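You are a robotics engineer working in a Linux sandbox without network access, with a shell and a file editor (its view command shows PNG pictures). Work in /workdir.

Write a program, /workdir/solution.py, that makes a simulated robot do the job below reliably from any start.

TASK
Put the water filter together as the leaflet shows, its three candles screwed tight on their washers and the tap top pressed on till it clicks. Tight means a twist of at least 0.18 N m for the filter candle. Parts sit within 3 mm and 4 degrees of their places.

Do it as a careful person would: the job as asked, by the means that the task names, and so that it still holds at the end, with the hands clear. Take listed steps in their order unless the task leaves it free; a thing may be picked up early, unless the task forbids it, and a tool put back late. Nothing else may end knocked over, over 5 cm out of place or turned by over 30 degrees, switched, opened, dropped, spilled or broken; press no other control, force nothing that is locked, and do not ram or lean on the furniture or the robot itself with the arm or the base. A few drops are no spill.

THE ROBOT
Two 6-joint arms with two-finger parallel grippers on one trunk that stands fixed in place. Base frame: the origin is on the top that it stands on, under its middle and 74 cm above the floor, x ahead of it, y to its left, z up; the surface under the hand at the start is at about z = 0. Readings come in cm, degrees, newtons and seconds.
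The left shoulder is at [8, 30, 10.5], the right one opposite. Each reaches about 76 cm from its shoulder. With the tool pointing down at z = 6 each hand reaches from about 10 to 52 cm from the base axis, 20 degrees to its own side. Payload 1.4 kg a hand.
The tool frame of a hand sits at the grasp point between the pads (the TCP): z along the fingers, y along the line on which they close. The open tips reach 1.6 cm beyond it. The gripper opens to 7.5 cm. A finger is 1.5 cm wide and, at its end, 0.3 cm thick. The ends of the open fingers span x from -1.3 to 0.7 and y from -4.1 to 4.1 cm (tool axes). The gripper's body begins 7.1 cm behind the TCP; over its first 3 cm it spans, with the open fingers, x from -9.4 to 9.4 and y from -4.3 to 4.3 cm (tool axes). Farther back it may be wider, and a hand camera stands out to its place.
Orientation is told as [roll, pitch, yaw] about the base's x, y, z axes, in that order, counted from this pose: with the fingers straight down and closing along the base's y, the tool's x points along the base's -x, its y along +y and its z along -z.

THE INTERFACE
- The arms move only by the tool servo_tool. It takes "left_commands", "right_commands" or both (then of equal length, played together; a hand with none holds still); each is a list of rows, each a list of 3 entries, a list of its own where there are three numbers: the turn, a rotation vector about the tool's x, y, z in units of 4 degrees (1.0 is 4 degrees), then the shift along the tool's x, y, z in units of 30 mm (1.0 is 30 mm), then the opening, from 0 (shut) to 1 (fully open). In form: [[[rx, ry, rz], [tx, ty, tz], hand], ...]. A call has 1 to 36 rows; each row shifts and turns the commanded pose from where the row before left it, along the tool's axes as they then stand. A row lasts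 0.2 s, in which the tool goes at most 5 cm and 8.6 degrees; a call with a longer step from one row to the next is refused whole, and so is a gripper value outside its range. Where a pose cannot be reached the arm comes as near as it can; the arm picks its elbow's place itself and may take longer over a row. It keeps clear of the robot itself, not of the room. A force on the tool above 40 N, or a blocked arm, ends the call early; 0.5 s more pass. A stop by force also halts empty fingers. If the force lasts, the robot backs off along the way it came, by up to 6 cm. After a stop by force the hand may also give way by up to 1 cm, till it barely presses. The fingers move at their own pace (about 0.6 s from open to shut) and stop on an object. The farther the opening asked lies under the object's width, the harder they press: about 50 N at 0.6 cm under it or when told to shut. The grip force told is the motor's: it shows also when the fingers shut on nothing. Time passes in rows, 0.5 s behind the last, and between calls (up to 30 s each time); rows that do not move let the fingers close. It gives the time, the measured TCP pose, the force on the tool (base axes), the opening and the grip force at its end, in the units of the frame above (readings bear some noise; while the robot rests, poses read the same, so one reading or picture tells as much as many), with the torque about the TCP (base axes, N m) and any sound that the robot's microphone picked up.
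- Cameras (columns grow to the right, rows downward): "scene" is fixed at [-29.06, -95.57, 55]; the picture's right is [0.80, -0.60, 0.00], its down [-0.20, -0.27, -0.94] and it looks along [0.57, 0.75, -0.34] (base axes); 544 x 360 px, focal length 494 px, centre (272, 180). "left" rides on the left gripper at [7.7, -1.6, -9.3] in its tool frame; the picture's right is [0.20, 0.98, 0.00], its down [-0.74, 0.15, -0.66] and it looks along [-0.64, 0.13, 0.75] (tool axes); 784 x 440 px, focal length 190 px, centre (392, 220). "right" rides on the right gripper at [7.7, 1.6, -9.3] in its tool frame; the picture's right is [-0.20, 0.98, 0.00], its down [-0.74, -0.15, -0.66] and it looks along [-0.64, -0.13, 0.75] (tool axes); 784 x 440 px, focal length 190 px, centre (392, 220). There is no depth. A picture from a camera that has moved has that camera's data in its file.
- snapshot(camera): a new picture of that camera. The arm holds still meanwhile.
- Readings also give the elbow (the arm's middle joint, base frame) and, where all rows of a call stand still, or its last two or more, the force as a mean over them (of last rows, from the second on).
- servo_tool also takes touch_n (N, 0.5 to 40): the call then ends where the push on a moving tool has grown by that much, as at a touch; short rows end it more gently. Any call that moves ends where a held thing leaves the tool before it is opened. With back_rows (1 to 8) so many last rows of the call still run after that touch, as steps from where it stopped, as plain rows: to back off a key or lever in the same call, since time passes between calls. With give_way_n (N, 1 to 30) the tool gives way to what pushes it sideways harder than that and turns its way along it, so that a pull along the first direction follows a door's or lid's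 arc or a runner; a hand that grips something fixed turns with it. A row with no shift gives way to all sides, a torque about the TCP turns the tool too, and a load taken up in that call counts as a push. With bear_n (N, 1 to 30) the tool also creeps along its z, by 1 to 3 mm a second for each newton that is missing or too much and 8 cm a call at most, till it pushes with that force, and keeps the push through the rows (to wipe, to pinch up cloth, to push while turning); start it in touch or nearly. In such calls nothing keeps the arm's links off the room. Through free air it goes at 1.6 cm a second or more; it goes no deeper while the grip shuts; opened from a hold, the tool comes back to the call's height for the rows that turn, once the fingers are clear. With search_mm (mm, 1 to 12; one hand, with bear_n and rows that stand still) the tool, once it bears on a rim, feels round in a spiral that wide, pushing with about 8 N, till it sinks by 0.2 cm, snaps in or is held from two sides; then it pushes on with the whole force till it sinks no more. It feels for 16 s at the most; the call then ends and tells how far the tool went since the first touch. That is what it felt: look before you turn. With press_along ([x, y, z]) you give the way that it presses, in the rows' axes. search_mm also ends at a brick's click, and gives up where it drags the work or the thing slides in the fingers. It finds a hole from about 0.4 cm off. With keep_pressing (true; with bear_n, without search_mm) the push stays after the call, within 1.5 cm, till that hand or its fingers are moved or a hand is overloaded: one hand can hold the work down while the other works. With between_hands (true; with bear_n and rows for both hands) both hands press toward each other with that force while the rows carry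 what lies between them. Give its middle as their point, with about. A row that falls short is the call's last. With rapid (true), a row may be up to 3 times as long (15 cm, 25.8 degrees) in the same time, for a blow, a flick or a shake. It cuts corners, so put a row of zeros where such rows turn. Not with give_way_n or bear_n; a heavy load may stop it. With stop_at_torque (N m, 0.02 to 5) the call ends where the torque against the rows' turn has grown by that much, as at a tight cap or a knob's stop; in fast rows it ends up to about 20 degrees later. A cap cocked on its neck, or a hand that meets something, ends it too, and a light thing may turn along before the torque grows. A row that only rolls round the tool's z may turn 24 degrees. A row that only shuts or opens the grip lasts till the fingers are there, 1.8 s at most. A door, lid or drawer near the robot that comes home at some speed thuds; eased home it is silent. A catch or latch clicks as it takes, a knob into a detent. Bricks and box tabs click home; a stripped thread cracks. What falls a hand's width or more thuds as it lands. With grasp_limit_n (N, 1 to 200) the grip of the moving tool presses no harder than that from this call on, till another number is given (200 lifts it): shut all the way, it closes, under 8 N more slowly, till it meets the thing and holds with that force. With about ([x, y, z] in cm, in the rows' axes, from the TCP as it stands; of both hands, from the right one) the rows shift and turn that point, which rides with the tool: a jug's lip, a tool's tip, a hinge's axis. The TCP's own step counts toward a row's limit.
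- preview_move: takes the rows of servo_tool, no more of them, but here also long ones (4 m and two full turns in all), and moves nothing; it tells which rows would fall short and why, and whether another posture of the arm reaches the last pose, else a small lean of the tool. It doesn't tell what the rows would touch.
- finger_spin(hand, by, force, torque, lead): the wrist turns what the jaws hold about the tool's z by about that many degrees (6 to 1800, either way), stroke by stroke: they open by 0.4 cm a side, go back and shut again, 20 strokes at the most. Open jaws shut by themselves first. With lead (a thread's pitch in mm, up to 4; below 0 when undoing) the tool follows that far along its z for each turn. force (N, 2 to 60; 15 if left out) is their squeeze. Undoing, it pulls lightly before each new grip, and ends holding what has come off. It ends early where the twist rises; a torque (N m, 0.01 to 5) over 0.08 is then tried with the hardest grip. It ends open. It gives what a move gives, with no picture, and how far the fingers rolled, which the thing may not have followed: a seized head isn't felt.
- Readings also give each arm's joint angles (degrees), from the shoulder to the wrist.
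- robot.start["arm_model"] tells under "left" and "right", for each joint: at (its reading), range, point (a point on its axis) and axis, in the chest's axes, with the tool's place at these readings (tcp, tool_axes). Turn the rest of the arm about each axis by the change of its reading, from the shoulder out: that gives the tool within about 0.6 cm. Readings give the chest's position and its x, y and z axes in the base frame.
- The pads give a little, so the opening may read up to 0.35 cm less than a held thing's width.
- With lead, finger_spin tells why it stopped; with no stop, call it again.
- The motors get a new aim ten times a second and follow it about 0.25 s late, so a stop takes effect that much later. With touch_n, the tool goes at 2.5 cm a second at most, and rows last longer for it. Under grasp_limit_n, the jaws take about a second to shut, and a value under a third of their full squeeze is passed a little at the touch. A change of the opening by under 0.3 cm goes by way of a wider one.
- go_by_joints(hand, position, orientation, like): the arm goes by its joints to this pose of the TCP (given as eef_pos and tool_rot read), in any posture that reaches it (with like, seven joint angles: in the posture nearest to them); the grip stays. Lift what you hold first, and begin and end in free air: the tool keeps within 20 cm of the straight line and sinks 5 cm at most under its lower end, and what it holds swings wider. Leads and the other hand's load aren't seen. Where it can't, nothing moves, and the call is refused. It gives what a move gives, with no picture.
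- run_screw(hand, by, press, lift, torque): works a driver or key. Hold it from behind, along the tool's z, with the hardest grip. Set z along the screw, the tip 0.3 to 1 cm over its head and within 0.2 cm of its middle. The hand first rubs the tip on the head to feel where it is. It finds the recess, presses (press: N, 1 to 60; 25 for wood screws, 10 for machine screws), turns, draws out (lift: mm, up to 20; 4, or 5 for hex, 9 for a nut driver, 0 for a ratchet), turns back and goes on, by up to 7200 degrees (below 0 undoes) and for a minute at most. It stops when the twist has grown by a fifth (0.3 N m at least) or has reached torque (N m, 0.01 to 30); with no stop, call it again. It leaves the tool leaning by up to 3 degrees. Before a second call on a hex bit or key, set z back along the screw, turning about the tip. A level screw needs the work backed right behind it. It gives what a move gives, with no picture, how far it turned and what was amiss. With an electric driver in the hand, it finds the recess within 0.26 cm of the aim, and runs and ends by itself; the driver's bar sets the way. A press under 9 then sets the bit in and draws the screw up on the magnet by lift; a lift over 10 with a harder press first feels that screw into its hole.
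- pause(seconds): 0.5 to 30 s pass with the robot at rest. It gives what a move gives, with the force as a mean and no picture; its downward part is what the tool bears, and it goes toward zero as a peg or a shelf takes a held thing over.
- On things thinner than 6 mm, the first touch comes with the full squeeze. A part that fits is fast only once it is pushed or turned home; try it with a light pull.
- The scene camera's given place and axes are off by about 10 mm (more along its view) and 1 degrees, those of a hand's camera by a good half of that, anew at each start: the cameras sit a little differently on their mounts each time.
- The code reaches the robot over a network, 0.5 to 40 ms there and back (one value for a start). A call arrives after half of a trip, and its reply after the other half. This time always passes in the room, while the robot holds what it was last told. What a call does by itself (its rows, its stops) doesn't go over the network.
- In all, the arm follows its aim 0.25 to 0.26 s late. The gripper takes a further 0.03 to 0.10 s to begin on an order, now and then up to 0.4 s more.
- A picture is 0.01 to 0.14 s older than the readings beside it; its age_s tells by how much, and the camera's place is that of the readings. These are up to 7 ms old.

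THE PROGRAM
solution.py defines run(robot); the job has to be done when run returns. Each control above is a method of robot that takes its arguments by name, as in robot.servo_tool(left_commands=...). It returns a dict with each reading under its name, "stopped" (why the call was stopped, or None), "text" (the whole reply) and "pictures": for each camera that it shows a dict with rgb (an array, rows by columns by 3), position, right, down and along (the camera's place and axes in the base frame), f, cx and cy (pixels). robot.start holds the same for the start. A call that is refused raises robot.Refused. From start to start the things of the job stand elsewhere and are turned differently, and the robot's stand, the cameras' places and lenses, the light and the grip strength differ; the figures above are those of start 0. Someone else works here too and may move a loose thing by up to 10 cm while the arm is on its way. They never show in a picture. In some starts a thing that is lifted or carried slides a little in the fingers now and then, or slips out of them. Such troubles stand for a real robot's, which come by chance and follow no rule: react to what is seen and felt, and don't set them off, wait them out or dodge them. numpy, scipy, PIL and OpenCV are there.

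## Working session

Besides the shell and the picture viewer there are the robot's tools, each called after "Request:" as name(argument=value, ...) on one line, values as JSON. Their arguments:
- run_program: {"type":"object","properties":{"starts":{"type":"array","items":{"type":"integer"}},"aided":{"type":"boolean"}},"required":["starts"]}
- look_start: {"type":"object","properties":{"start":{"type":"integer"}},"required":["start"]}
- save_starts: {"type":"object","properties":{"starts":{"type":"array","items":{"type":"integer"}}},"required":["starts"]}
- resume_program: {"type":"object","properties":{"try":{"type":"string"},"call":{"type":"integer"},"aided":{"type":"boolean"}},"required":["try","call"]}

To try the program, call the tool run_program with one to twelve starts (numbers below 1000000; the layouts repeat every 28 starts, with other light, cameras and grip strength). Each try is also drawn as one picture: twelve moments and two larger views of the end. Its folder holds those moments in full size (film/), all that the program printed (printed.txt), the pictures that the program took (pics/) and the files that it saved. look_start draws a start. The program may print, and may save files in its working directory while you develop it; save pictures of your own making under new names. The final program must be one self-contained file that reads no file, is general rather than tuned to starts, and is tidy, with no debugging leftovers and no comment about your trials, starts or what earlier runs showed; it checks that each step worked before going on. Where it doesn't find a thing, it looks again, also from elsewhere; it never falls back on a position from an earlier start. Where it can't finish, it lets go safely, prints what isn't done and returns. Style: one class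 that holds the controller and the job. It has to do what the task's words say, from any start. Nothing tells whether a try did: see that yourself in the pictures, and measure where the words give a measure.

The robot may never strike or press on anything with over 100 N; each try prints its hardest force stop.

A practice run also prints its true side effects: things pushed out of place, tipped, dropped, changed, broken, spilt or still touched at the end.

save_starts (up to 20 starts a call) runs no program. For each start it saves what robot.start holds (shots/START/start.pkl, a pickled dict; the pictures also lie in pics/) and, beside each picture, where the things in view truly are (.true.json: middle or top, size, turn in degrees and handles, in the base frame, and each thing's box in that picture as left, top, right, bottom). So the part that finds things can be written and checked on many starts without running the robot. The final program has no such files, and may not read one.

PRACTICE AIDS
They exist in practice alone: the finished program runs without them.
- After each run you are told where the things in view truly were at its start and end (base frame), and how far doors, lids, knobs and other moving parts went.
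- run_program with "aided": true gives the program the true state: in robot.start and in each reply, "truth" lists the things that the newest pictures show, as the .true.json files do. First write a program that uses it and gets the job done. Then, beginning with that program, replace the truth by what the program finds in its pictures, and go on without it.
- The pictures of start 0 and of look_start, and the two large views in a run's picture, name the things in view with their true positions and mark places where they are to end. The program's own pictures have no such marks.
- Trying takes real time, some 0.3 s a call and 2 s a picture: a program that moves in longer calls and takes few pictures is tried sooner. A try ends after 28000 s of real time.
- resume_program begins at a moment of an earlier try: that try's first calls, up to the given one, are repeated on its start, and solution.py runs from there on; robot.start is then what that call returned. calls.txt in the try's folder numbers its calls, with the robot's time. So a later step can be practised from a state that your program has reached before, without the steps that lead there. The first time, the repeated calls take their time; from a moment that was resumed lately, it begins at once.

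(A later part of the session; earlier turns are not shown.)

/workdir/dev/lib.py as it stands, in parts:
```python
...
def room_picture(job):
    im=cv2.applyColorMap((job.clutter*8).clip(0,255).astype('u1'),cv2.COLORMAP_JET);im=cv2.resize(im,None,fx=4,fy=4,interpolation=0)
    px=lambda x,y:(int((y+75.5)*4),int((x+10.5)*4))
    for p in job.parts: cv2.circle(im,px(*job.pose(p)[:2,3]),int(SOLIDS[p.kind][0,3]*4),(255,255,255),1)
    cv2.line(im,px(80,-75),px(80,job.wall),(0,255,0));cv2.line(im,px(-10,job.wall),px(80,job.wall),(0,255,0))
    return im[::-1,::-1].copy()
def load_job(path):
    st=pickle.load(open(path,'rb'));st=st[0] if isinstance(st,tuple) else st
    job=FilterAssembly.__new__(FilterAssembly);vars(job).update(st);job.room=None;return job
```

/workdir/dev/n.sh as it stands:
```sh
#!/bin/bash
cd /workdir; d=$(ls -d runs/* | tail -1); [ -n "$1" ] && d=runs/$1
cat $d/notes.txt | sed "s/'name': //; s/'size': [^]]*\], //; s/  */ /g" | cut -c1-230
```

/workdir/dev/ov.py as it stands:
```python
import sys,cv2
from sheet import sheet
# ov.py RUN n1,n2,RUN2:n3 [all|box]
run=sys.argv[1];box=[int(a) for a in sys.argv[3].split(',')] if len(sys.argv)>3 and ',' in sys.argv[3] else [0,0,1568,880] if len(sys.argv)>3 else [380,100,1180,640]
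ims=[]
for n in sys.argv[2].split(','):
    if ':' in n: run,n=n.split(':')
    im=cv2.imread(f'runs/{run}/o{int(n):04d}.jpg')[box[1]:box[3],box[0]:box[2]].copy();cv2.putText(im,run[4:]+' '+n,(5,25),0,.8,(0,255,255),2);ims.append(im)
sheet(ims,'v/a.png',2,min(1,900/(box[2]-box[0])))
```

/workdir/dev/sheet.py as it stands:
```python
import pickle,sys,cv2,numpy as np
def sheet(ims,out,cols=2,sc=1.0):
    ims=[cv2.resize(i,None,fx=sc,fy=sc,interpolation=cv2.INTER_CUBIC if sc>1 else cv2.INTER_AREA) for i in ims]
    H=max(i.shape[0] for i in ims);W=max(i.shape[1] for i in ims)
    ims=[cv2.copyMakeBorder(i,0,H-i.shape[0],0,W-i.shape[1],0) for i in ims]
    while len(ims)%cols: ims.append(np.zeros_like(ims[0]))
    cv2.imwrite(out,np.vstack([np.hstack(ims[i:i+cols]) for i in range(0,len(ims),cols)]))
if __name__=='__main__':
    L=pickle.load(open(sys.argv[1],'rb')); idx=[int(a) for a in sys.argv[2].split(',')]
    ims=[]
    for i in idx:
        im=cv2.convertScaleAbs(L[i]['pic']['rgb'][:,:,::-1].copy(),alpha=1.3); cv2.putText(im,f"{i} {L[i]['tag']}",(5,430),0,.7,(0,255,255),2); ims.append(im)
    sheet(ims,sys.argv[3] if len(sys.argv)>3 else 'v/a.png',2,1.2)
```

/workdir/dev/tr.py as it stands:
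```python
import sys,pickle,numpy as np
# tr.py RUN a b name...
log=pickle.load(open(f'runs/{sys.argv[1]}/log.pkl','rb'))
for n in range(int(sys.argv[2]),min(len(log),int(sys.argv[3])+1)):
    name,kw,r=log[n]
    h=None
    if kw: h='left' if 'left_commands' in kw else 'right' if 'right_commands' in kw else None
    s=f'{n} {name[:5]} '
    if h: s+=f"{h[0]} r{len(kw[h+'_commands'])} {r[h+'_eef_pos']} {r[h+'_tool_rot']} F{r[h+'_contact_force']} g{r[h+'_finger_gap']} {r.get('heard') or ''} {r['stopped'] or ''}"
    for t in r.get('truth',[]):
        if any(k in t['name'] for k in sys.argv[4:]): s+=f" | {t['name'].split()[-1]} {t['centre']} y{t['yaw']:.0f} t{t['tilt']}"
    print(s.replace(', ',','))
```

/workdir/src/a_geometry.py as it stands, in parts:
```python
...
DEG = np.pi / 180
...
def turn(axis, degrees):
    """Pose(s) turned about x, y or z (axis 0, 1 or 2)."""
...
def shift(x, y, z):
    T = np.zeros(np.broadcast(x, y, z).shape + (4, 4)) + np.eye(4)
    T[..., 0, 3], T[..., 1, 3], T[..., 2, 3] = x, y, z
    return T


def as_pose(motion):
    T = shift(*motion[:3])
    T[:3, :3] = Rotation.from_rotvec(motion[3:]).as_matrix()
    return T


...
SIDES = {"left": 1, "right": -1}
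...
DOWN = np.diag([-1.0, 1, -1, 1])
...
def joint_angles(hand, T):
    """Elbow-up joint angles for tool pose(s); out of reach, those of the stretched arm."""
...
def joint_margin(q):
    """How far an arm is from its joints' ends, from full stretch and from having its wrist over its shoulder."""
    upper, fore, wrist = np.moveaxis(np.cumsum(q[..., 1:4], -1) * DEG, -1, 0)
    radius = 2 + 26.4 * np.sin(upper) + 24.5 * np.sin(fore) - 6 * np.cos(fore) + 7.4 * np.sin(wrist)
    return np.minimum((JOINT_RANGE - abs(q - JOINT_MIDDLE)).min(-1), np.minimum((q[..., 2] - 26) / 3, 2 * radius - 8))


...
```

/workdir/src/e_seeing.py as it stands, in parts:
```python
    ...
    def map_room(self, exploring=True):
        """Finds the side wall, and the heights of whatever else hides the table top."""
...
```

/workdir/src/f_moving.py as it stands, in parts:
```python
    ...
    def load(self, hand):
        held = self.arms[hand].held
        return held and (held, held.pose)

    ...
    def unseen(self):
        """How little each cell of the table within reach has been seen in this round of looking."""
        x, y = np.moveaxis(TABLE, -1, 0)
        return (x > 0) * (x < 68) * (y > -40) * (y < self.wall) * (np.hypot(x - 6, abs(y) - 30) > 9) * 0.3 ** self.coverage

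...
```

```bash
cd /workdir; python3 dev/tr.py 022_start11 0 52 "tap seal" | awk '{print}' | grep -A0 "servo" | cut -c1-150; cat dev/x7.py | head -30; ls shots | tr '\n' ' '
```

```text
1 servo l r11 [39.9,29.58,23.83] [-0.3,-21.8,-0.1] F[1.3,-0.1,1.1] g7.49   | seal [54.3,-5.6,1.3] y-13 t0
--
3 servo r r11 [39.78,-29.71,23.55] [0.3,-20.5,0.0] F[1.8,0.5,1.5] g7.5   | seal [54.3,-5.6,1.3] y-13 t0
--
5 servo l r16 [19.04,7.79,24.98] [1.5,-27.5,-63.1] F[0.9,0.2,-0.1] g7.49   | seal [54.3,-5.6,1.3] y-13 t0
--
7 servo r r12 [23.61,-13.14,14.05] [-1.2,0.7,46.4] F[0.2,-1.4,-0.8] g7.5   | seal [54.3,-5.6,1.3] y-13 t0
--
9 servo l r7 [12.35,5.17,19.26] [0.0,-18.0,-39.4] F[0.0,0.9,0.9] g7.49   | seal [54.3,-5.6,1.3] y-13 t0
--
11 servo r r13 [27.53,-18.21,13.82] [-2.2,-0.1,-8.3] F[0.3,0.5,1.0] g7.5   | seal [54.3,-5.6,1.3] y-13 t0
--
13 servo l r8 [23.88,11.6,13.93] [-0.8,-3.4,-9.5] F[0.4,-0.2,0.5] g7.49   | seal [54.3,-5.6,1.3] y-13 t0
--
15 servo r r14 [13.29,-6.68,14.03] [-1.9,-0.7,36.3] F[-1.0,-2.1,-1.3] g7.5   | seal [54.3,-5.6,1.3] y-13 t0
--
17 servo l r8 [22.82,25.22,13.89] [-0.5,-8.0,20.5] F[0.1,-0.6,0.0] g7.49   | seal [54.3,-5.6,1.3] y-13 t0
--
19 servo l r4 [23.44,29.74,13.77] [0.0,-7.9,35.3] F[1.1,0.0,0.1] g7.49   | seal [54.3,-5.6,1.3] y-13 t0
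--
21 servo r r6 [22.75,-2.45,14.04] [-1.5,-5.3,21.7] F[-1.4,-1.2,-1.1] g7.5   | seal [54.3,-5.6,1.3] y-13 t0
--
23 servo l r5 [30.31,23.04,13.89] [-0.6,-3.2,21.0] F[-0.2,0.7,0.2] g7.49   | seal [54.3,-5.6,1.3] y-13 t0
--
25 servo r r12 [27.82,-18.42,13.91] [0.3,1.1,71.0] F[0.3,1.4,1.3] g7.5   | seal [54.3,-5.6,1.3] y-13 t0
--
27 servo r r5 [29.91,-24.4,13.9] [0.5,0.8,56.3] F[0.2,0.5,-1.0] g7.5   | seal [54.3,-5.6,1.3] y-13 t0
--
29 servo l r11 [18.39,7.76,13.87] [-0.9,-2.9,-24.4] F[-0.6,0.8,-1.7] g7.49   | seal [54.3,-5.6,1.3] y-13 t0
--
31 servo l r5 [12.39,5.16,13.99] [-1.0,-3.0,-39.4] F[-0.5,0.6,-1.1] g7.49   | seal [54.3,-5.6,1.3] y-13 t0
--
33 servo l r6 [18.5,7.55,18.9] [-0.1,-17.4,-24.8] F[-0.4,1.5,-0.8] g7.49   | seal [54.3,-5.6,1.3] y-13 t0
--
35 servo l r6 [18.28,17.39,13.93] [-0.6,-7.9,-9.4] F[0.5,-0.9,0.5] g7.49   | seal [54.3,-5.6,1.3] y-13 t0
--
37 servo l r5 [23.89,11.5,19.02] [-0.2,-18.0,-9.4] F[-1.2,1.7,-1.9] g7.49   | seal [54.3,-5.6,1.3] y-13 t0
--
39 servo l r6 [21.17,20.84,13.91] [-0.1,-8.0,5.5] F[-0.2,-0.6,0.6] g7.49   | seal [54.3,-5.6,1.3] y-13 t0
--
41 servo l r8 [31.2,29.64,13.75] [-0.3,-3.3,35.6] F[-0.4,0.3,0.7] g7.49   | seal [54.3,-5.6,1.3] y-13 t0
--
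43 servo r r5 [29.97,-24.24,18.51] [0.2,-13.9,55.9] F[1.1,-0.7,1.3] g7.5   | seal [54.3,-5.6,1.3] y-13 t0
--
45 servo r r5 [22.36,-25.84,18.56] [0.0,-29.6,55.8] F[0.4,0.8,1.5] g7.5   | seal [54.3,-5.6,1.3] y-13 t0
--
47 servo r r11 [27.34,-18.53,13.87] [-0.4,0.6,31.4] F[-0.6,-0.4,-0.4] g7.5   | seal [54.3,-5.6,1.3] y-13 t0
--
49 servo r r5 [27.66,-18.44,18.61] [-1.2,-14.1,31.2] F[0.6,0.0,-0.9] g7.5   | seal [54.3,-5.6,1.3] y-13 t0
--
51 servo r r16 [22.35,-30.47,13.89] [-2.5,-5.8,-38.6] F[0.7,0.2,0.8] g7.5   | seal [54.3,-5.6,1.3] y-13 t0
def run(robot):
    job=FilterAssembly(robot);rng=np.random.default_rng(0);out=[]
    links=sum(map(len,LINK_SPHERES.values()))
    for hand in SIDES:
        n=0
        while n<260:
            sw=rng.uniform(-100,100);near=n<170
            T=shift(*shoulder(hand)[:2,3],0)@turn(2,sw)@shift(rng.uniform(7,22) if near else rng.uniform(20,60),0,rng.uniform(1,12) if near else rng.uniform(1,30))@tool_pose(rng.uniform(-100,100),rng.uniform(-10,55))
            q=joint_angles(hand,T)
            if joint_margin(q)<3: continue
            S=job.arm_spheres(hand,q[None])[0]
            own=(norm(S[links:,None,:3]-S[:8,:3],axis=-1)-S[links:,None,3]-S[:8,3]).min()
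            B=np.vstack([POLE_SPHERES,job.arm_spheres(OTHER[hand],job.arms[OTHER[hand]].q)])
            D=(norm(S[:,None,:3]-B[:,:3],axis=-1)-S[:,None,3]-B[:,3]);pole,oth=D[:,:12].min(),D[:,12:].min()
            if not -1<(own if near else min(pole,oth))<7: continue
            n+=1
            q0=job.arms[hand].q;mid=np.r_[q[0],q0[1:]]
            qs=np.vstack([np.linspace(q0,mid,5)[1:],np.linspace(mid,q,7)[1:]])
            P=link_frames(hand,qs)[6];steps=[as_motion(s) for s in inv([job.arms[hand].aim,*P[:-1]])@P]
            try: r=robot.preview_move(**{hand+'_commands':[[(s[3:]/(4*DEG)).tolist(),(s[:3]/3).tolist(),1.0] for s in steps]})
            except robot.Refused as e: r={'text':'REFUSED '+str(e)}
            out.append((hand,qs,own,pole,oth,r['text']))
    import pickle;pickle.dump(out,open('out.pkl','wb'))
0 1 10 11 12 13 14 15 16 17 18 19 2 20 21 22 23 24 25 26 27 3 4 5 6 7 8 9 
```

```bash
cd /workdir; cat > dev/t12.py <<'E'
from lib import *
import sys
ims=[]
for run in sys.argv[1:]:
    job=load_job(f'runs/{run}/ck_0.pkl')
    a=room_picture(job); job.map_room(True); b=room_picture(job)
    c=cv2.resize(cv2.applyColorMap((job.unseen()*255).astype('u1'),cv2.COLORMAP_JET),None,fx=4,fy=4,interpolation=0)[::-1,::-1].copy()
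    ims+=[a,b,c]
sheet(ims,'v/a.png',3,.8)
E
PYTHONPATH=dev python3 dev/t12.py 022_start11 022_start10 022_start7
```

```text
Traceback (most recent call last):
  File "/workdir/dev/t12.py", line 1, in <module>
    from lib import *
  File "/workdir/dev/lib.py", line 2, in <module>
    exec(compile(''.join(open(f).read() for f in sorted(glob.glob('/workdir/src/*.py'))),'/workdir/solution.py','exec'))
    ~~~~^^^^^^^^^^^^^^^^^^^^^^^^^^^^^^^^^^^^^^^^^^^^^^^^^^^^^^^^^^^^^^^^^^^^^^^^^^^^^^^^^^^^^^^^^^^^^^^^^^^^^^^^^^^^^^^^
  File "/workdir/solution.py", line 10, in <module>
    import cv2
ModuleNotFoundError: No module named 'cv2'
```

```bash
cd /workdir; python3 dev/t12.py 022_start11 022_start10 022_start7 && echo ok
```

```text
ok
```

View /workdir/v/a.png

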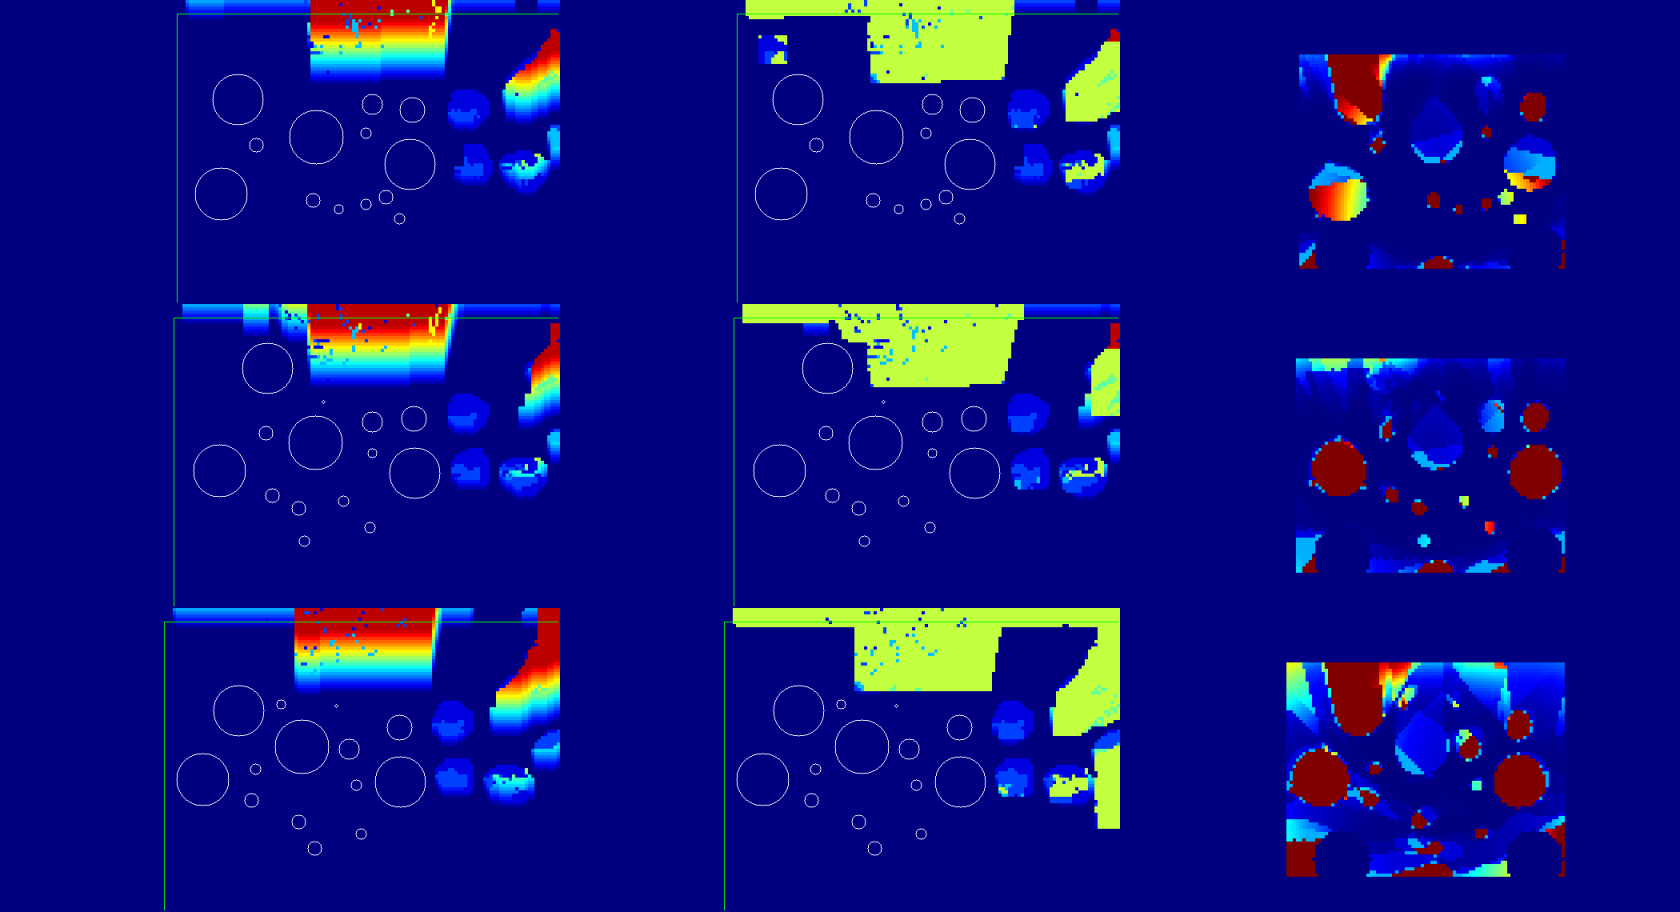

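```bash
cd /workdir; python3 dev/tr.py 022_start8 527 547 strainer | grep servo | cut -c1-170; dev/n.sh 022_start8 | grep -A16 "STEP strainer" | cut -c1-200; echo; python3 dev/tr.py 022_start9 516 531 strainer | grep servo| cut -c1-170;  dev/n.sh 022_start9 | grep -A14 "STEP strainer"| cut -c1-200; python3 dev/ov.py 022_start8 537,539,541,543,022_start9:526,528,530,534
```

```text
528 servo l r19 [43.81,-15.17,14.1] [-6.6,-51.0,-2.5] F[1.4,-3.7,0.7] g2.64   | cup [49.7,-12.8,1.4] y-89 t0
530 servo l r5 [48.64,-16.29,7.01] [-7.1,-51.4,-1.8] F[2.4,-3.0,0.4] g2.64   | cup [49.7,-12.8,1.4] y-89 t0
532 servo l r4 [48.81,-16.28,3.35] [-5.3,-50.4,-3.4] F[-2.5,2.0,-0.1] g2.64   | cup [49.7,-12.8,1.4] y-89 t0
534 servo l r1 [48.83,-16.1,3.09] [-5.1,-50.9,-3.3] F[-2.0,1.8,-0.2] g2.64   | cup [49.7,-12.8,1.4] y-89 t0
535 servo l r1 [48.92,-16.22,3.27] [-5.8,-50.9,-3.0] F[1.3,-3.2,-0.2] g2.64   | cup [49.7,-12.8,1.4] y-89 t0
536 servo l r1 [48.95,-16.15,3.23] [-5.6,-50.8,-3.3] F[0.2,-1.1,0.9] g2.64   | cup [49.7,-12.8,1.4] y-89 t0
537 servo l r1 [48.99,-16.15,3.48] [-5.8,-50.7,-3.0] F[1.3,-1.6,-0.5] g0.9   | cup [49.6,-13.0,1.6] y-87 t1
538 servo l r5 [49.24,-15.76,7.7] [-6.3,-50.8,-2.0] F[2.4,-2.3,0.0] g0.9   | cup [49.9,-12.6,5.8] y-86 t0
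540 servo l r4 [47.0,-15.01,9.86] [-7.1,-56.0,-0.6] F[3.1,-4.0,0.8] g0.9   | cup [47.9,-11.7,8.0] y-85 t6
542 servo l r31 [35.2,4.72,44.32] [-5.4,-73.4,-33.4] F[1.5,0.0,2.3] g0.89   | cup [38.1,6.6,43.3] y-117 t23
544 servo l r4 [32.42,7.21,45.17] [-4.8,-73.5,-33.8] F[0.0,0.3,-0.2] g0.89   | cup [35.3,9.2,44.2] y-117 t23
546 servo l r6 [38.82,1.9,37.56] [-6.6,-74.5,-31.9] F[-0.6,0.1,0.3] g0.89   | cup [41.6,3.7,36.5] y-117 t24
527 STEP strainer t 763.3 cpu 50
527 plan strainer [ 49.3 -12.7 -0. ] left 1.06 tilt 52 yaw -10 
529 look left deck n21 sh0.44 col0.98 sur1 BAD
531 look left cap n65 sh0.94 col0.93 sur1 ok; strainer n152 sh0.78 col0.99 sur6 ok
533 look left cap n64 sh0.85 col0.93 sur8 ok; strainer n42 sh0.48 col1.00 sur4 BAD
537 shut 0.9 50.6 [1.3, -1.6, -0.5] tip 1.71 [([49.6, -13.0, 1.6], 1)]
539 MISHAP strainer left n50 sh0.04 col0.94 sur1 BAD -> n53 sh0.72 col0.99 sur13 ok 739.3 [-0.87 0.02 -1.26] [ 0.7 16.8 0.2]
539 look left cap n69 sh0.90 col0.96 sur3 ok; strainer n53 sh0.72 col0.99 sur13 ok
539 SETBACK no free path for the left hand ['fit', 'hover', 'come_near', 'go']
checkpoint s539 call 539
541 MISHAP strainer left n41 sh0.21 col0.99 sur1 BAD -> n69 sh0.76 col0.88 sur9 ok 1666.0 [-0.7 0.2 -1.39] [1.1 6.3 0.5]
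541 look left strainer n69 sh0.76 col0.88 sur9 ok
542 TIPPED {'strainer cup', 'centre': [38.1, 6.6, 43.3], 'yaw': -117.0, 'tilt': 23, 'foot_top_z': [40.3, 46.3]}
543 look left strainer n64 sh0.00 col1.00 sur0 BAD
543 SETBACK the strainer is not where it was ['fit', 'hover', 'come_near', 'confirm']
checkpoint s543 call 543
544 TIPPED {'strainer cup', 'centre': [35.3, 9.2, 44.2], 'yaw': -117.0, 'tilt': 23, 'foot_top_z': [41.2, 47.2]}

517 servo l r20 [43.44,-18.07,18.13] [-8.7,-56.4,-15.3] F[-0.5,1.1,-0.6] g2.67   | cup [50.0,-14.7,1.4] y-94 t0
519 servo l r5 [46.84,-19.77,9.22] [-8.3,-56.6,-15.5] F[-1.4,1.6,-0.8] g2.67   | cup [50.0,-14.7,1.4] y-94 t0
521 servo l r4 [47.16,-19.51,5.98] [-7.4,-56.4,-16.6] F[0.6,-0.7,0.9] g2.67   | cup [50.0,-14.7,1.4] y-94 t0
523 servo l r1 [47.15,-19.57,5.94] [-7.6,-56.5,-16.4] F[0.2,-0.7,0.3] g2.67   | cup [50.0,-14.7,1.4] y-94 t0
524 servo l r1 [47.1,-19.45,5.47] [-7.4,-56.1,-16.8] F[-2.3,3.1,-0.6] g2.67   | cup [50.0,-14.7,1.4] y-94 t0
525 servo l r1 [47.11,-19.55,5.47] [-7.9,-56.4,-16.5] F[-0.2,0.2,-0.2] g2.67   | cup [50.0,-14.7,1.4] y-94 t0
526 servo l r1 [47.09,-19.55,5.44] [-7.9,-56.3,-16.6] F[0.1,0.8,0.0] g0.95   | cup [50.0,-14.8,1.4] y-95 t1
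527 servo l r4 [46.85,-19.42,8.82] [-7.0,-55.7,-17.4] F[-0.8,0.7,-1.5] g0.95   | cup [49.8,-14.6,4.8] y-95 t1
529 servo l r22 [34.27,3.79,43.82] [11.8,-69.0,-52.3] F[-0.7,0.0,-2.0] g0.95   | cup [38.3,6.8,40.1] y-113 t13
531 servo l r4 [31.48,6.28,45.74] [11.8,-69.2,-52.7] F[-0.5,1.3,-4.1] g0.94   | cup [35.6,9.4,42.1] y-114 t13
516 STEP strainer t 745.7 cpu 47
516 plan strainer [ 49.2 -13.1 0. ] left 1.1 tilt 52 yaw -20 
518 look left base n61 sh0.57 col1.00 sur3 BAD; tank n16 sh0.11 col1.00 sur3 BAD; lid n11 sh0.17 col0.00 sur0 BAD
520 look left cap n71 sh0.95 col0.94 sur2 ok; strainer n145 sh0.75 col1.00 sur2 ok; base n39 sh0.59 col0.75 sur3 BAD
522 look left cap n68 sh0.80 col0.93 sur5 ok; strainer n47 sh0.71 col1.00 sur5 ok
526 shut 0.95 57.0 [0.1, 0.8, 0.0] tip 1.43 [([50.0, -14.8, 1.4], 1)]
528 MISHAP strainer left n38 sh0.52 col0.99 sur8 BAD -> n43 sh0.78 col0.99 sur11 ok 277.3 [-1.17 0.23 -0.81] [-1. 12.8 0.9]
528 look left cap n63 sh0.94 col0.93 sur3 ok; strainer n43 sh0.78 col0.99 sur11 ok
530 look left strainer n59 sh0.00 col1.00 sur0 BAD
530 SETBACK the strainer is not where it was ['fit', 'hover', 'come_near', 'confirm']
checkpoint s530 call 530
532 look left strainer n66 sh0.00 col1.00 sur0 BAD
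534 look left strainer n40 sh0.00 col1.00 sur0 BAD
534 SETBACK the strainer is not where it was ['fit', 'hover', 'come_near', 'confirm']
checkpoint s534 call 534[ WARN:0@0.008] global loadsave.cpp:275 findDecoder imread_('runs/022_start8/o0537.jpg'): can't open/read file: check file path/integrity
Traceback (most recent call last):
  File "/workdir/dev/ov.py", line 8, in <module>
    im=cv2.imread(f'runs/{run}/o{int(n):04d}.jpg')[box[1]:box[3],box[0]:box[2]].copy();cv2.putText(im,run[4:]+' '+n,(5,25),0,.8,(0,255,255),2);ims.append(im)
       ~~~~~~~~~~~~~~~~~~~~~~~~~~~~~~~~~~~~~~~~~~~^^^^^^^^^^^^^^^^^^^^^^^^^^^^^
TypeError: 'NoneType' object is not subscriptable
```

```bash
cd /workdir; python3 dev/ov.py 022_start8 531,533,539,541,022_start9:522,528 560,260,1010,560 && echo ok
```

```text
ok
```

View /workdir/v/a.png

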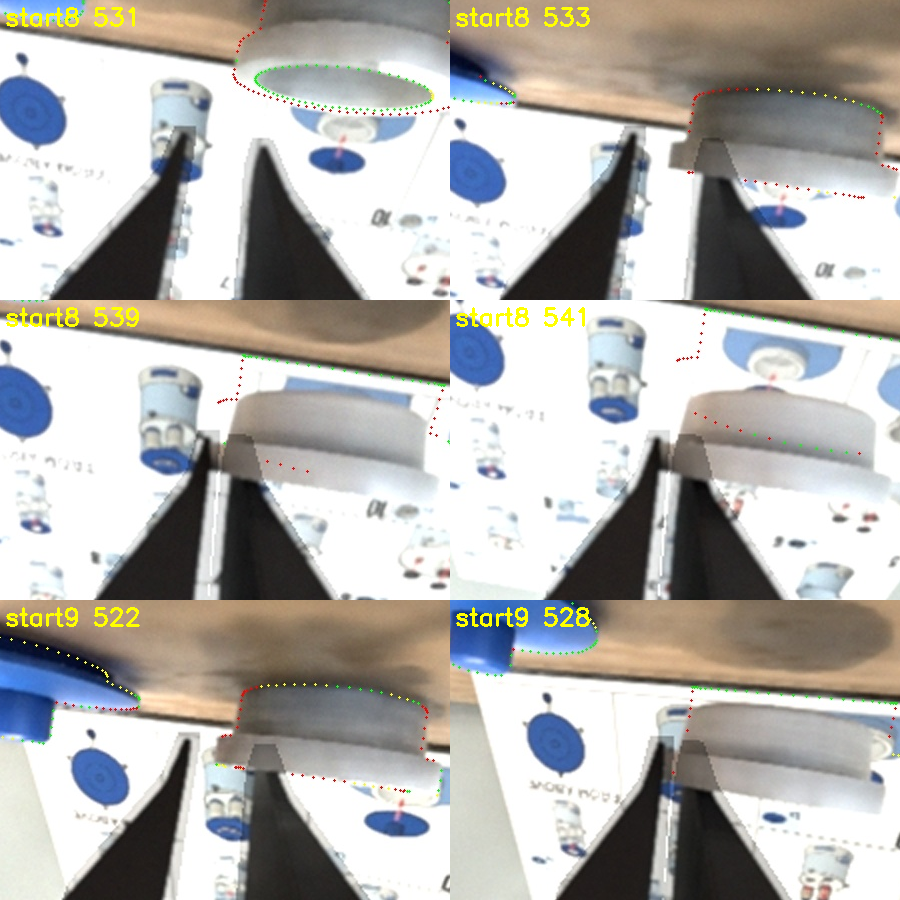

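```bash
cd /workdir; dev/n.sh 022_start6 | awk '$1>=52 && $1<=80' | cut -c1-210; python3 dev/tr.py 022_start6 53 60 "tap top" | grep servo; echo; dev/n.sh 022_start9 | awk '$1>=110 && $1<=132' | cut -c1-210; python3 dev/tr.py 022_start9 119 131 "deck" "base"| grep servo;  python3 dev/ov.py 022_start6 54,58,60,62,537,541 560,260,1010,560
```

```text
52 shut 2.91 52.0 [0.0, 0.4, 0.5] tip 1.01 [([14.7, -8.9, 1.6], 0)]
54 look left base n60 sh0.57 col0.78 sur2 BAD; washer n24 sh0.98 col0.91 sur0 ok; tap top n34 sh0.94 col0.92 sur1 ok
56 look left tap top n34 sh0.91 col0.94 sur0 ok
58 MISHAP tap top left n31 sh0.89 col0.97 sur0 ok -> n32 sh0.86 col0.99 sur5 ok 25.6 [ 0.17 -0.44 -0.36] [ 6.1 1.2 -0.2]
58 look left seal n16 sh0.88 col0.79 sur0 ok; tap top n32 sh0.86 col0.99 sur5 ok
60 look left washer n13 sh1.00 col0.98 sur0 ok; tap top n32 sh0.92 col1.00 sur1 ok
60 hover tap top est [ 0.12 -0.05 2.64] [0. 0.6 0.2] sig [0.06 0.14 0.04] true [0.04 0.47 2.8 ] 5 0 F [1.4, -1.0, 0.0]
61 hover tap top est [0.13 0.03 2.65] [0.1 0. 0.3] sig [0.06 0.14 0.06] true [-0.02 0.55 2.8 ] 5 0 F [0.4, 0.5, 0.1]
62 hover tap top est [ 0.06 -0.02 2.73] [0. 0. 0.2] sig [0.07 0.14 0.06] true [-0.1 0.49 3. ] 5 0 F [1.0, 1.2, -0.3]
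63 lower tap top est [ 0.04 -0.02 1.62] [0. 0. 0.1] sig [0.07 0.15 0.07] true [-0.1 0.49 1.8 ] 5 0 F [0.2, -0.4, 0.9] 1.38 0
64 lower tap top est [0.08 0.07 0.75] [ 0.1 -0.1 0.2] sig [0.08 0.15 0.08] true [-0.02 0.55 1. ] 5 0 F [0.5, 0.7, -0.2] 0.52 0
65 lower tap top est [ 0.11 -0.23 0.5 ] [-0.8 -0.2 0.4] sig [0.08 0.15 0.08] true [-0.15 0.21 0.7 ] 6 0 F [-0.1, 0.3, 1.6] -0.35 0
66 lower tap top est [ 0.09 -0.34 0. ] [-0.9 -0.1 0.2] sig [0.08 0.15 0.09] true [0.05 0.11 0.2 ] 6 0 F [0.7, -0.6, 0.4] -0.35 0.3
67 lower tap top est [ 0.12 -0.36 -0.16] [-1. -0. 0.2] sig [0.08 0.15 0.09] true [-0.03 0.05 0.1 ] 6 0 F [0.6, -0.2, 0.4] -0.7 0.0
68 lower tap top est [ 0.09 -0.39 -0.27] [-1.2 -0.1 0.3] sig [0.09 0.15 0.09] true [-0.03 0.05 -0.1 ] 6 0 F [0.4, 0.5, 2.1] -1.1 0.0
69 lower tap top est [ 0.1 -0.41 -0.3 ] [-1.6 -0.2 0.3] sig [0.09 0.16 0.09] true [-0.03 0.05 -0.1 ] 7 0 F [-2.2, 1.5, 6.0] -1.6 0.0
70 lower tap top est [ 0.16 -0.49 -0.37] [-1.9 -0.3 0.4] sig [0.09 0.16 0.09] true [-0.03 0.05 -0.1 ] 5 0 F [-4.3, 3.8, 11.5] -2.2 0.0
70 SETBACK the tap top does not click ['fit', 'press_till_click']
72 look left seal n12 sh0.92 col0.71 sur2 ok; tap top n32 sh0.81 col0.99 sur2 ok
74 look left seal n13 sh0.92 col0.77 sur0 ok; tap top n29 sh0.72 col0.99 sur1 ok
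76 look left washer n29 sh1.00 col0.97 sur1 ok; seal n14 sh1.00 col0.70 sur0 ok; tap top n31 sh0.95 col0.99 sur1 ok
76 hover tap top est [-0.07 0.12 3.05] [ 0.2 0.3 -0.3] sig [0.04 0.1 0.03] true [-0.24 0.59 3.3 ] 3 0 F [0.1, -0.5, 1.2]
77 hover tap top est [0.01 0.09 2.86] [ 0.3 -0. -0. ] sig [0.05 0.1 0.05] true [-0.02 0.54 3.1 ] 3 0 F [-1.6, 0.5, -1.0]
78 lower tap top est [ 0.07 -0.04 1.47] [-0.2 -0.1 0.1] sig [0.06 0.11 0.07] true [-0.01 0.4 1.7 ] 4 0 F [-0.4, -0.4, 0.4] 1.38 0
79 lower tap top est [ 0.06 -0.08 0.73] [-0.2 -0.1 0. ] sig [0.07 0.11 0.07] true [-0.01 0.4 1. ] 4 0 F [0.0, 0.4, -0.2] 0.52 0
80 lower tap top est [ 0.08 -0.39 0.07] [-1.1 -0.2 0.1] sig [0.07 0.12 0.08] true [-0.05 0.04 0.3 ] 5 0 F [1.2, -1.2, 1.3] -0.35 0
53 servo l r4 [13.98,-9.05,7.19] [-3.8,-41.3,-74.4] F[-0.4,0.3,-1.2] g2.91   | top [14.7,-8.8,5.1] y30 t0
55 servo l r13 [25.94,6.17,24.24] [-3.8,-39.5,-20.5] F[0.0,-0.4,-0.5] g2.91   | top [26.3,6.1,22.7] y84 t1
57 servo l r5 [28.91,4.72,15.09] [-4.8,-39.7,-19.5] F[0.5,-1.3,1.4] g2.91   | top [29.4,4.9,13.5] y84 t1
59 servo l r2 [28.25,5.01,13.28] [-5.5,-45.3,-18.7] F[1.4,-1.0,0.0] g2.91   | top [28.9,5.3,11.7] y84 t5

113 look left washer n19 sh1.00 col1.00 sur0 ok; deck n120 sh0.88 col1.00 sur8 m51:0.85 ok
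113 seated washer est [0.02 0.04 0. ] [ 0.7 0.3 -0. ] sig [0.09 0.19 0.1 ] true [ 0.01 0.01 -0. ] 0 0 F [-2.6, 1.4, -1.8]
113 STEP washer t 149.8 cpu 15
113 plan washer [ 35.1 -14.2 -0. ] left 1.7 tilt 36 yaw -50 
115 look left 
117 look left washer n28 sh0.94 col0.94 sur1 ok
119 look left washer n26 sh1.00 col0.96 sur2 ok; base n36 sh0.36 col0.85 sur1 BAD
121 shut 3.47 56.6 [-0.3, 1.1, 2.3] tip 0.1 [([36.0, -15.1, 0.4], 0)]
123 look left washer n28 sh0.98 col0.90 sur2 ok
124 SETBACK the left hand did not arrive (None) ['fit', 'hover', 'come_near', 'go']
126 look left washer n29 sh0.97 col1.00 sur1 ok
127 SETBACK the left hand did not arrive (None) ['fit', 'hover', 'come_near', 'go']
129 look left washer n24 sh1.00 col0.99 sur0 ok
131 look left washer n29 sh1.00 col1.00 sur0 ok; washer n11 sh1.00 col0.93 sur1 ok; deck n116 sh0.87 col0.99 sur4 m25:0.86 ok
120 servo l r3 [34.6,-17.15,3.84] [-2.6,-42.1,-50.8] F[-1.0,0.4,3.6] g5.13   | base [40.8,2.8,8.8] y-94 t0 | deck [42.1,2.0,17.4] y146 t0
121 servo l r1 [34.63,-17.22,3.82] [-2.5,-42.6,-50.8] F[-0.3,1.1,2.3] g3.47   | base [40.8,2.8,8.8] y-94 t0 | deck [42.1,2.0,17.4] y146 t0
122 servo l r5 [34.67,-17.14,7.03] [-2.3,-41.6,-50.9] F[0.1,0.6,-0.5] g3.47   | base [40.8,2.8,8.8] y-94 t0 | deck [42.1,2.0,17.4] y146 t0
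124 servo l r27 [44.09,9.54,32.05] [10.8,-44.6,-71.6] F[-1.9,-0.1,-2.2] g3.47   | base [40.8,2.8,8.8] y-94 t0 | deck [42.1,2.0,17.4] y146 t0
125 servo l r5 [42.14,12.82,34.79] [11.1,-48.6,-71.7] F[2.1,1.0,1.0] g3.47   | base [40.8,2.8,8.8] y-94 t0 | deck [42.1,2.0,17.4] y146 t0
127 servo l r5 [40.97,9.01,26.84] [0.8,-38.2,-64.8] F[-2.3,0.3,-2.8] g3.47   | base [40.8,2.8,8.8] y-94 t0 | deck [42.1,2.0,17.4] y146 t0
128 servo l r5 [40.11,10.91,30.68] [2.0,-44.0,-65.5] F[-1.3,0.0,-0.8] g3.47   | base [40.8,2.8,8.8] y-94 t0 | deck [42.1,2.0,17.4] y146 t0
130 servo l r5 [44.54,5.29,24.21] [5.2,-41.9,-68.0] F[-0.6,0.8,0.2] g3.47   | base [40.8,2.8,8.8] y-94 t0 | deck [42.1,2.0,17.4] y146 t0[ WARN:0@0.026] global loadsave.cpp:275 findDecoder imread_('runs/022_start6/o0062.jpg'): can't open/read file: check file path/integrity
Traceback (most recent call last):
  File "/workdir/dev/ov.py", line 8, in <module>
    im=cv2.imread(f'runs/{run}/o{int(n):04d}.jpg')[box[1]:box[3],box[0]:box[2]].copy();cv2.putText(im,run[4:]+' '+n,(5,25),0,.8,(0,255,255),2);ims.append(im)
       ~~~~~~~~~~~~~~~~~~~~~~~~~~~~~~~~~~~~~~~~~~~^^^^^^^^^^^^^^^^^^^^^^^^^^^^^
TypeError: 'NoneType' object is not subscriptable
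```

```bash
cd /workdir; cat > dev/t13.py <<'E'
from lib import *
for run,ck in [('022_start9','s124'),('022_start9','s127')]:
    job=load_job(f'runs/{run}/ck_{ck}.pkl');a=job.arms['left'];print(a.trim,a.q)
L=pickle.load(open('runs/022_start9/log.pkl','rb'))
for n in (122,124,125,127,128,130): print(n,L[n][2]['text'][:330].replace('\n',' | '),L[n][2]['left_joint angles'])
job=load_job('runs/022_start7/ck_s46.pkl')
E
python3 dev/t13.py; dev/n.sh 022_start7 | awk '$1>=44 && $1<=66' | cut -c1-200
```

```text
[ 0.05 -0.5  -0.07 -0.03 -0.03 -0.04] [-22.61  23.17  36.22  80.28  23.42  35.84]
[ 0.05 -0.5  -0.07 -0.03 -0.03 -0.04] [-25.09  17.18  55.02  76.14  22.6   32.95]
122 time_s: 162.3 | left_eef_pos: [34.67, -17.14, 7.03] | left_tool_rot: [-2.3, -41.6, -50.9] | left_contact_force: [0.1, 0.6, -0.5] | left_torque: [0.03, 0.01, 0.02] | left_finger_gap: 3.47 | left_grip_force: 56.8 | left_joint angles: [59.1, 36.1, 0.0, 76.5, 25.8, 93.2, 6.2] | left_elbow: [14.88, 15.09, 31.74] | right_eef_pos: [21.37, -42.8, 35.48] |  [59.1, 36.1, 0.0, 76.5, 25.8, 93.2, 6.2]
124 time_s: 168.7 | left_eef_pos: [44.09, 9.54, 32.05] | left_tool_rot: [10.8, -44.6, -71.6] | left_contact_force: [-1.9, -0.1, -2.2] | left_torque: [-0.11, -0.16, 0.01] | left_finger_gap: 3.47 | left_grip_force: 56.2 | left_joint angles: [22.6, 23.1, 0.0, 36.3, 80.2, 66.7, -35.8] | left_elbow: [17.66, 25.2, 34.7] | right_eef_pos: [21.37, -42.79, 35. [22.6, 23.1, 0.0, 36.3, 80.2, 66.7, -35.8]
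125 time_s: 170.3 | left_eef_pos: [42.14, 12.82, 34.79] | left_tool_rot: [11.1, -48.6, -71.7] | left_contact_force: [2.1, 1.0, 1.0] | left_torque: [-0.01, -0.1, -0.02] | left_finger_gap: 3.47 | left_grip_force: 57.1 | left_joint angles: [17.1, 16.7, 0.0, 39.5, 81.8, 60.7, -38.2] | left_elbow: [14.94, 27.09, 35.55] | right_eef_pos: [21.38, -42.79, 35. [17.1, 16.7, 0.0, 39.5, 81.8, 60.7, -38.2]
127 time_s: 172.2 | left_eef_pos: [40.97, 9.01, 26.84] | left_tool_rot: [0.8, -38.2, -64.8] | left_contact_force: [-2.3, 0.3, -2.8] | left_torque: [-0.02, 0.0, -0.01] | left_finger_gap: 3.47 | left_grip_force: 56.9 | left_joint angles: [25.1, 17.1, 0.0, 55.1, 76.1, 67.3, -33.0] | left_elbow: [14.71, 25.73, 35.6] | right_eef_pos: [21.37, -42.79, 35.48 [25.1, 17.1, 0.0, 55.1, 76.1, 67.3, -33.0]
128 time_s: 173.8 | left_eef_pos: [40.11, 10.91, 30.68] | left_tool_rot: [2.0, -44.0, -65.5] | left_contact_force: [-1.3, 0.0, -0.8] | left_torque: [-0.02, -0.03, 0.04] | left_finger_gap: 3.47 | left_grip_force: 57.0 | left_joint angles: [21.2, 13.3, 0.0, 52.6, 78.2, 62.7, -34.5] | left_elbow: [13.47, 27.09, 36.25] | right_eef_pos: [21.37, -42.8, 35. [21.2, 13.3, 0.0, 52.6, 78.2, 62.7, -34.5]
130 time_s: 175.7 | left_eef_pos: [44.54, 5.29, 24.21] | left_tool_rot: [5.2, -41.9, -68.0] | left_contact_force: [-0.6, 0.8, 0.2] | left_torque: [-0.03, 0.01, -0.01] | left_finger_gap: 3.47 | left_grip_force: 56.3 | left_joint angles: [27.8, 20.1, 0.0, 60.3, 62.2, 68.9, -30.9] | left_elbow: [15.82, 24.64, 35.25] | right_eef_pos: [21.37, -42.8, 35.48 [27.8, 20.1, 0.0, 60.3, 62.2, 68.9, -30.9]
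46 look left 
46 SETBACK no free path for the left hand ['fit', 'fetch', 'pick', 'come_near', 'go']
48 look left tap top n25 sh0.44 col0.09 sur0 BAD
51 look left 
51 plan tap top [54.2 11.5 -0. ] left 0.3 tilt 32 yaw 10 
53 look left 
53 SETBACK no free path for the left hand ['fit', 'fetch', 'pick', 'come_near', 'go']
55 look left tap top n25 sh0.53 col0.10 sur0 BAD
58 look left 
58 plan tap top [54.2 11.5 0. ] left 0.29 tilt 32 yaw 10 
59 MOVED upper tank [53.0, 24.7, 5.6] [62.2, 24.7, 5.6] -5.0 -6.0 0 ([54.42, 11.11, 16.27], [21.3, -42.82, 35.63])
60 look left 
60 SETBACK no free path for the left hand ['fit', 'fetch', 'pick', 'come_near', 'go']
62 look left tap top n27 sh0.68 col0.10 sur0 BAD
65 look left 
65 plan tap top [54.2 11.5 0. ] left 1.21 tilt 36 yaw -50 
```

```bash
cd /workdir; cat > dev/aims.py <<'E'
from lib import *
run,a,b=sys.argv[1],int(sys.argv[2]),int(sys.argv[3])
L=pickle.load(open(f'runs/{run}/log.pkl','rb'))
def rp(r,h):
    roll,pitch,yaw=r[h+'_tool_rot'];return shift(*r[h+'_eef_pos'])@turn(2,yaw)@turn(1,pitch)@turn(0,roll)@DOWN
aim={h:rp(L[0][2],h) for h in SIDES}
for n,(name,kw,r) in enumerate(L[:b+1]):
    if name!='servo_tool': continue
    h='left' if 'left_commands' in kw else 'right';qs=[]
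    for ro,t,g in kw[h+'_commands']:
        aim[h]=aim[h]@as_pose(np.r_[np.array(t)*3,np.array(ro)*4*DEG]);qs.append(joint_angles(h,aim[h]))
    if n>=a: print(n,h,len(qs),'aim',qs[-1].round(1),'read-aim',(joint_angles(h,rp(r,h))-qs[-1]).round(1),(rp(r,h)-aim[h])[:3,3].round(1),'max joint step',abs(np.diff(qs,axis=0)).max(0).round(0) if len(qs)>1 else '','margin',joint_margin(np.array(qs)).min().round(1),r['stopped'],[l for l in r['text'].split('\n') if ':' not in l[:22]])
    if r['stopped']: aim[h]=rp(r,h)
E
python3 dev/aims.py 022_start9 114 140
```

```text
114 left 13 aim [-59.7  27.5  67.8  42.4  -3.3  -6.6] read-aim [ 0.  -1.1  1.3 -0.5 -0.   0. ] [-0.1  0.3  0.2] max joint step [3. 1. 3. 1. 1. 2.] margin 9.2 None ["left joints allow a turn about the tool's z of: [120.0, -110.0]"]
116 left 8 aim [-59.2  36.8  77.3  24.1  -3.   -6.2] read-aim [-0.3 -0.2  0.2 -0.3  0.1  0.1] [-0.2 -0.2  0.1] max joint step [1. 2. 2. 5. 2. 2.] margin 14.2 None ["left joints allow a turn about the tool's z of: [120.0, -110.0]"]
118 left 3 aim [-59.1  37.7  81.5  19.1  -3.1  -6.2] read-aim [-0.  -0.1  0.   0.1  0.1  0.1] [-0.1  0.   0.1] max joint step [0. 0. 1. 2. 0. 0.] margin 17.6 None ["left joints allow a turn about the tool's z of: [120.0, -110.0]"]
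120 left 3 aim [-59.1  38.1  82.7  17.3  -3.1  -6.3] read-aim [-0.1 -0.7 -0.4  1.   0.1  0.1] [-0.1  0.   0.7] max joint step [0. 0. 0. 1. 0. 0.] margin 18.6 None ["left joints allow a turn about the tool's z of: [120.0, -110.0]"]
121 left 1 aim [-59.1  38.1  82.7  17.3  -3.1  -6.3] read-aim [-0.1 -0.8  0.1  0.1 -0.1  0.1] [-0.1 -0.   0.7] max joint step  margin 18.9 None ["left joints allow a turn about the tool's z of: [120.0, -110.0]"]
122 left 5 aim [-59.1  35.5  76.4  25.7  -3.2  -6.2] read-aim [-0.   0.7  0.   0.1  0.   0. ] [-0.1  0.  -0.7] max joint step [0. 1. 1. 2. 0. 0.] margin 16.8 None ["left joints allow a turn about the tool's z of: [120.0, -110.0]"]
124 left 27 aim [-22.6  22.3  37.5  84.4  23.4  35.6] read-aim [ 0.   0.9 -1.2 -4.2  0.   0.2] [ 1.8 -0.7  0.9] max joint step [4. 1. 4. 5. 2. 4.] margin 3.6 None ["left joints allow a turn about the tool's z of: [80.0, -160.0]"]
125 left 5 aim [-17.2  16.5  39.1  84.9  29.5  38.2] read-aim [ 0.   0.2  0.4 -3.1 -0.3 -0.1] [ 1.2 -0.3  0.3] max joint step [1. 1. 1. 0. 1. 1.] margin 3.1 None ["left joints allow a turn about the tool's z of: [80.0, -160.0]"]
127 left 5 aim [-25.3  17.9  53.4  76.8  22.5  32.8] read-aim [ 0.2 -0.7  1.6 -0.7  0.1  0.1] [-0.1  0.1 -0.2] max joint step [2. 0. 4. 2. 2. 2.] margin 4.0 None ["left joints allow a turn about the tool's z of: [80.0, -160.0]"]
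128 left 5 aim [-20.9  13.2  52.   78.7  27.8  34.9] read-aim [-0.4  0.1  0.7 -0.6 -0.5 -0.5] [ 0.1 -0.2 -0.3] max joint step [1. 1. 1. 1. 1. 0.] margin 8.7 None ["left joints allow a turn about the tool's z of: [80.0, -160.0]"]
130 left 5 aim [-27.9  20.6  59.3  62.5  20.9  30.5] read-aim [ 0.1 -0.5  0.8 -0.2  0.1  0.5] [-0.1  0.2 -0.1] max joint step [2. 2. 2. 5. 2. 1.] margin 8.9 None ["left joints allow a turn about the tool's z of: [80.0, -150.0]"]
132 left 2 aim [-28.   19.3  65.6  58.1  21.   30.4] read-aim [ 0.2  0.4  0.3  0.2 -0.2  0.4] [ 0.1  0.2 -0.5] max joint step [0. 1. 3. 2. 0. 0.] margin 12.2 None ["left joints allow a turn about the tool's z of: [90.0, -150.0]"]
134 left 1 aim [-28.   18.9  65.7  57.8  21.1  30.4] read-aim [ 0.1  0.3  0.4  0.1 -0.1  0.3] [ 0.   0.2 -0.5] max joint step  margin 13.2 None ["left joints allow a turn about the tool's z of: [90.0, -150.0]"]
135 left 6 aim [-28.   17.6  71.3  53.6  21.1  30.4] read-aim [ 0.1 -0.1 -0.6  0.4 -0.1  0.1] [0.1 0.1 0.4] max joint step [0. 0. 1. 1. 0. 0.] margin 13.6 None ["left joints allow a turn about the tool's z of: [90.0, -150.0]"]
136 left 22 aim [-28.   17.6  71.3  53.6  21.1  30.4] read-aim [-0.   0.3  0.2  0.1 -0.   0.2] [-0.   0.  -0.4] max joint step [0. 1. 1. 0. 0. 0.] margin 14.8 None ["left joints allow a turn about the tool's z of: [90.0, -150.0]"]
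137 left 4 aim [-28.   17.   74.6  50.9  21.   30.4] read-aim [-0.   0.5 -0.6  0.6 -0.1  0.2] [ 0.  -0.  -0.1] max joint step [0. 0. 1. 1. 0. 0.] margin 15.4 None ["left joints allow a turn about the tool's z of: [90.0, -150.0]"]
138 left 1 aim [-28.1  17.1  73.7  51.3  21.   30.2] read-aim [ 0.   0.1  0.4  0.  -0.1  0.3] [-0.   0.1 -0.4] max joint step  margin 15.9 None ["left joints allow a turn about the tool's z of: [90.0, -150.0]"]
139 left 1 aim [-28.1  17.1  73.7  51.3  21.   30.2] read-aim [ 0.1  0.1  0.5 -0.1 -0.   0.3] [ 0.   0.2 -0.4] max joint step  margin 15.9 None ["left joints allow a turn about the tool's z of: [90.0, -150.0]"]
140 left 4 aim [-26.3  15.5  68.6  58.4  21.9  31.8] read-aim [ 0.1  0.4  0.2  0.1 -0.1  0.1] [ 0.1  0.1 -0.4] max joint step [0. 0. 1. 2. 0. 0.] margin 14.2 None ["left joints allow a turn about the tool's z of: [80.0, -150.0]"]
```

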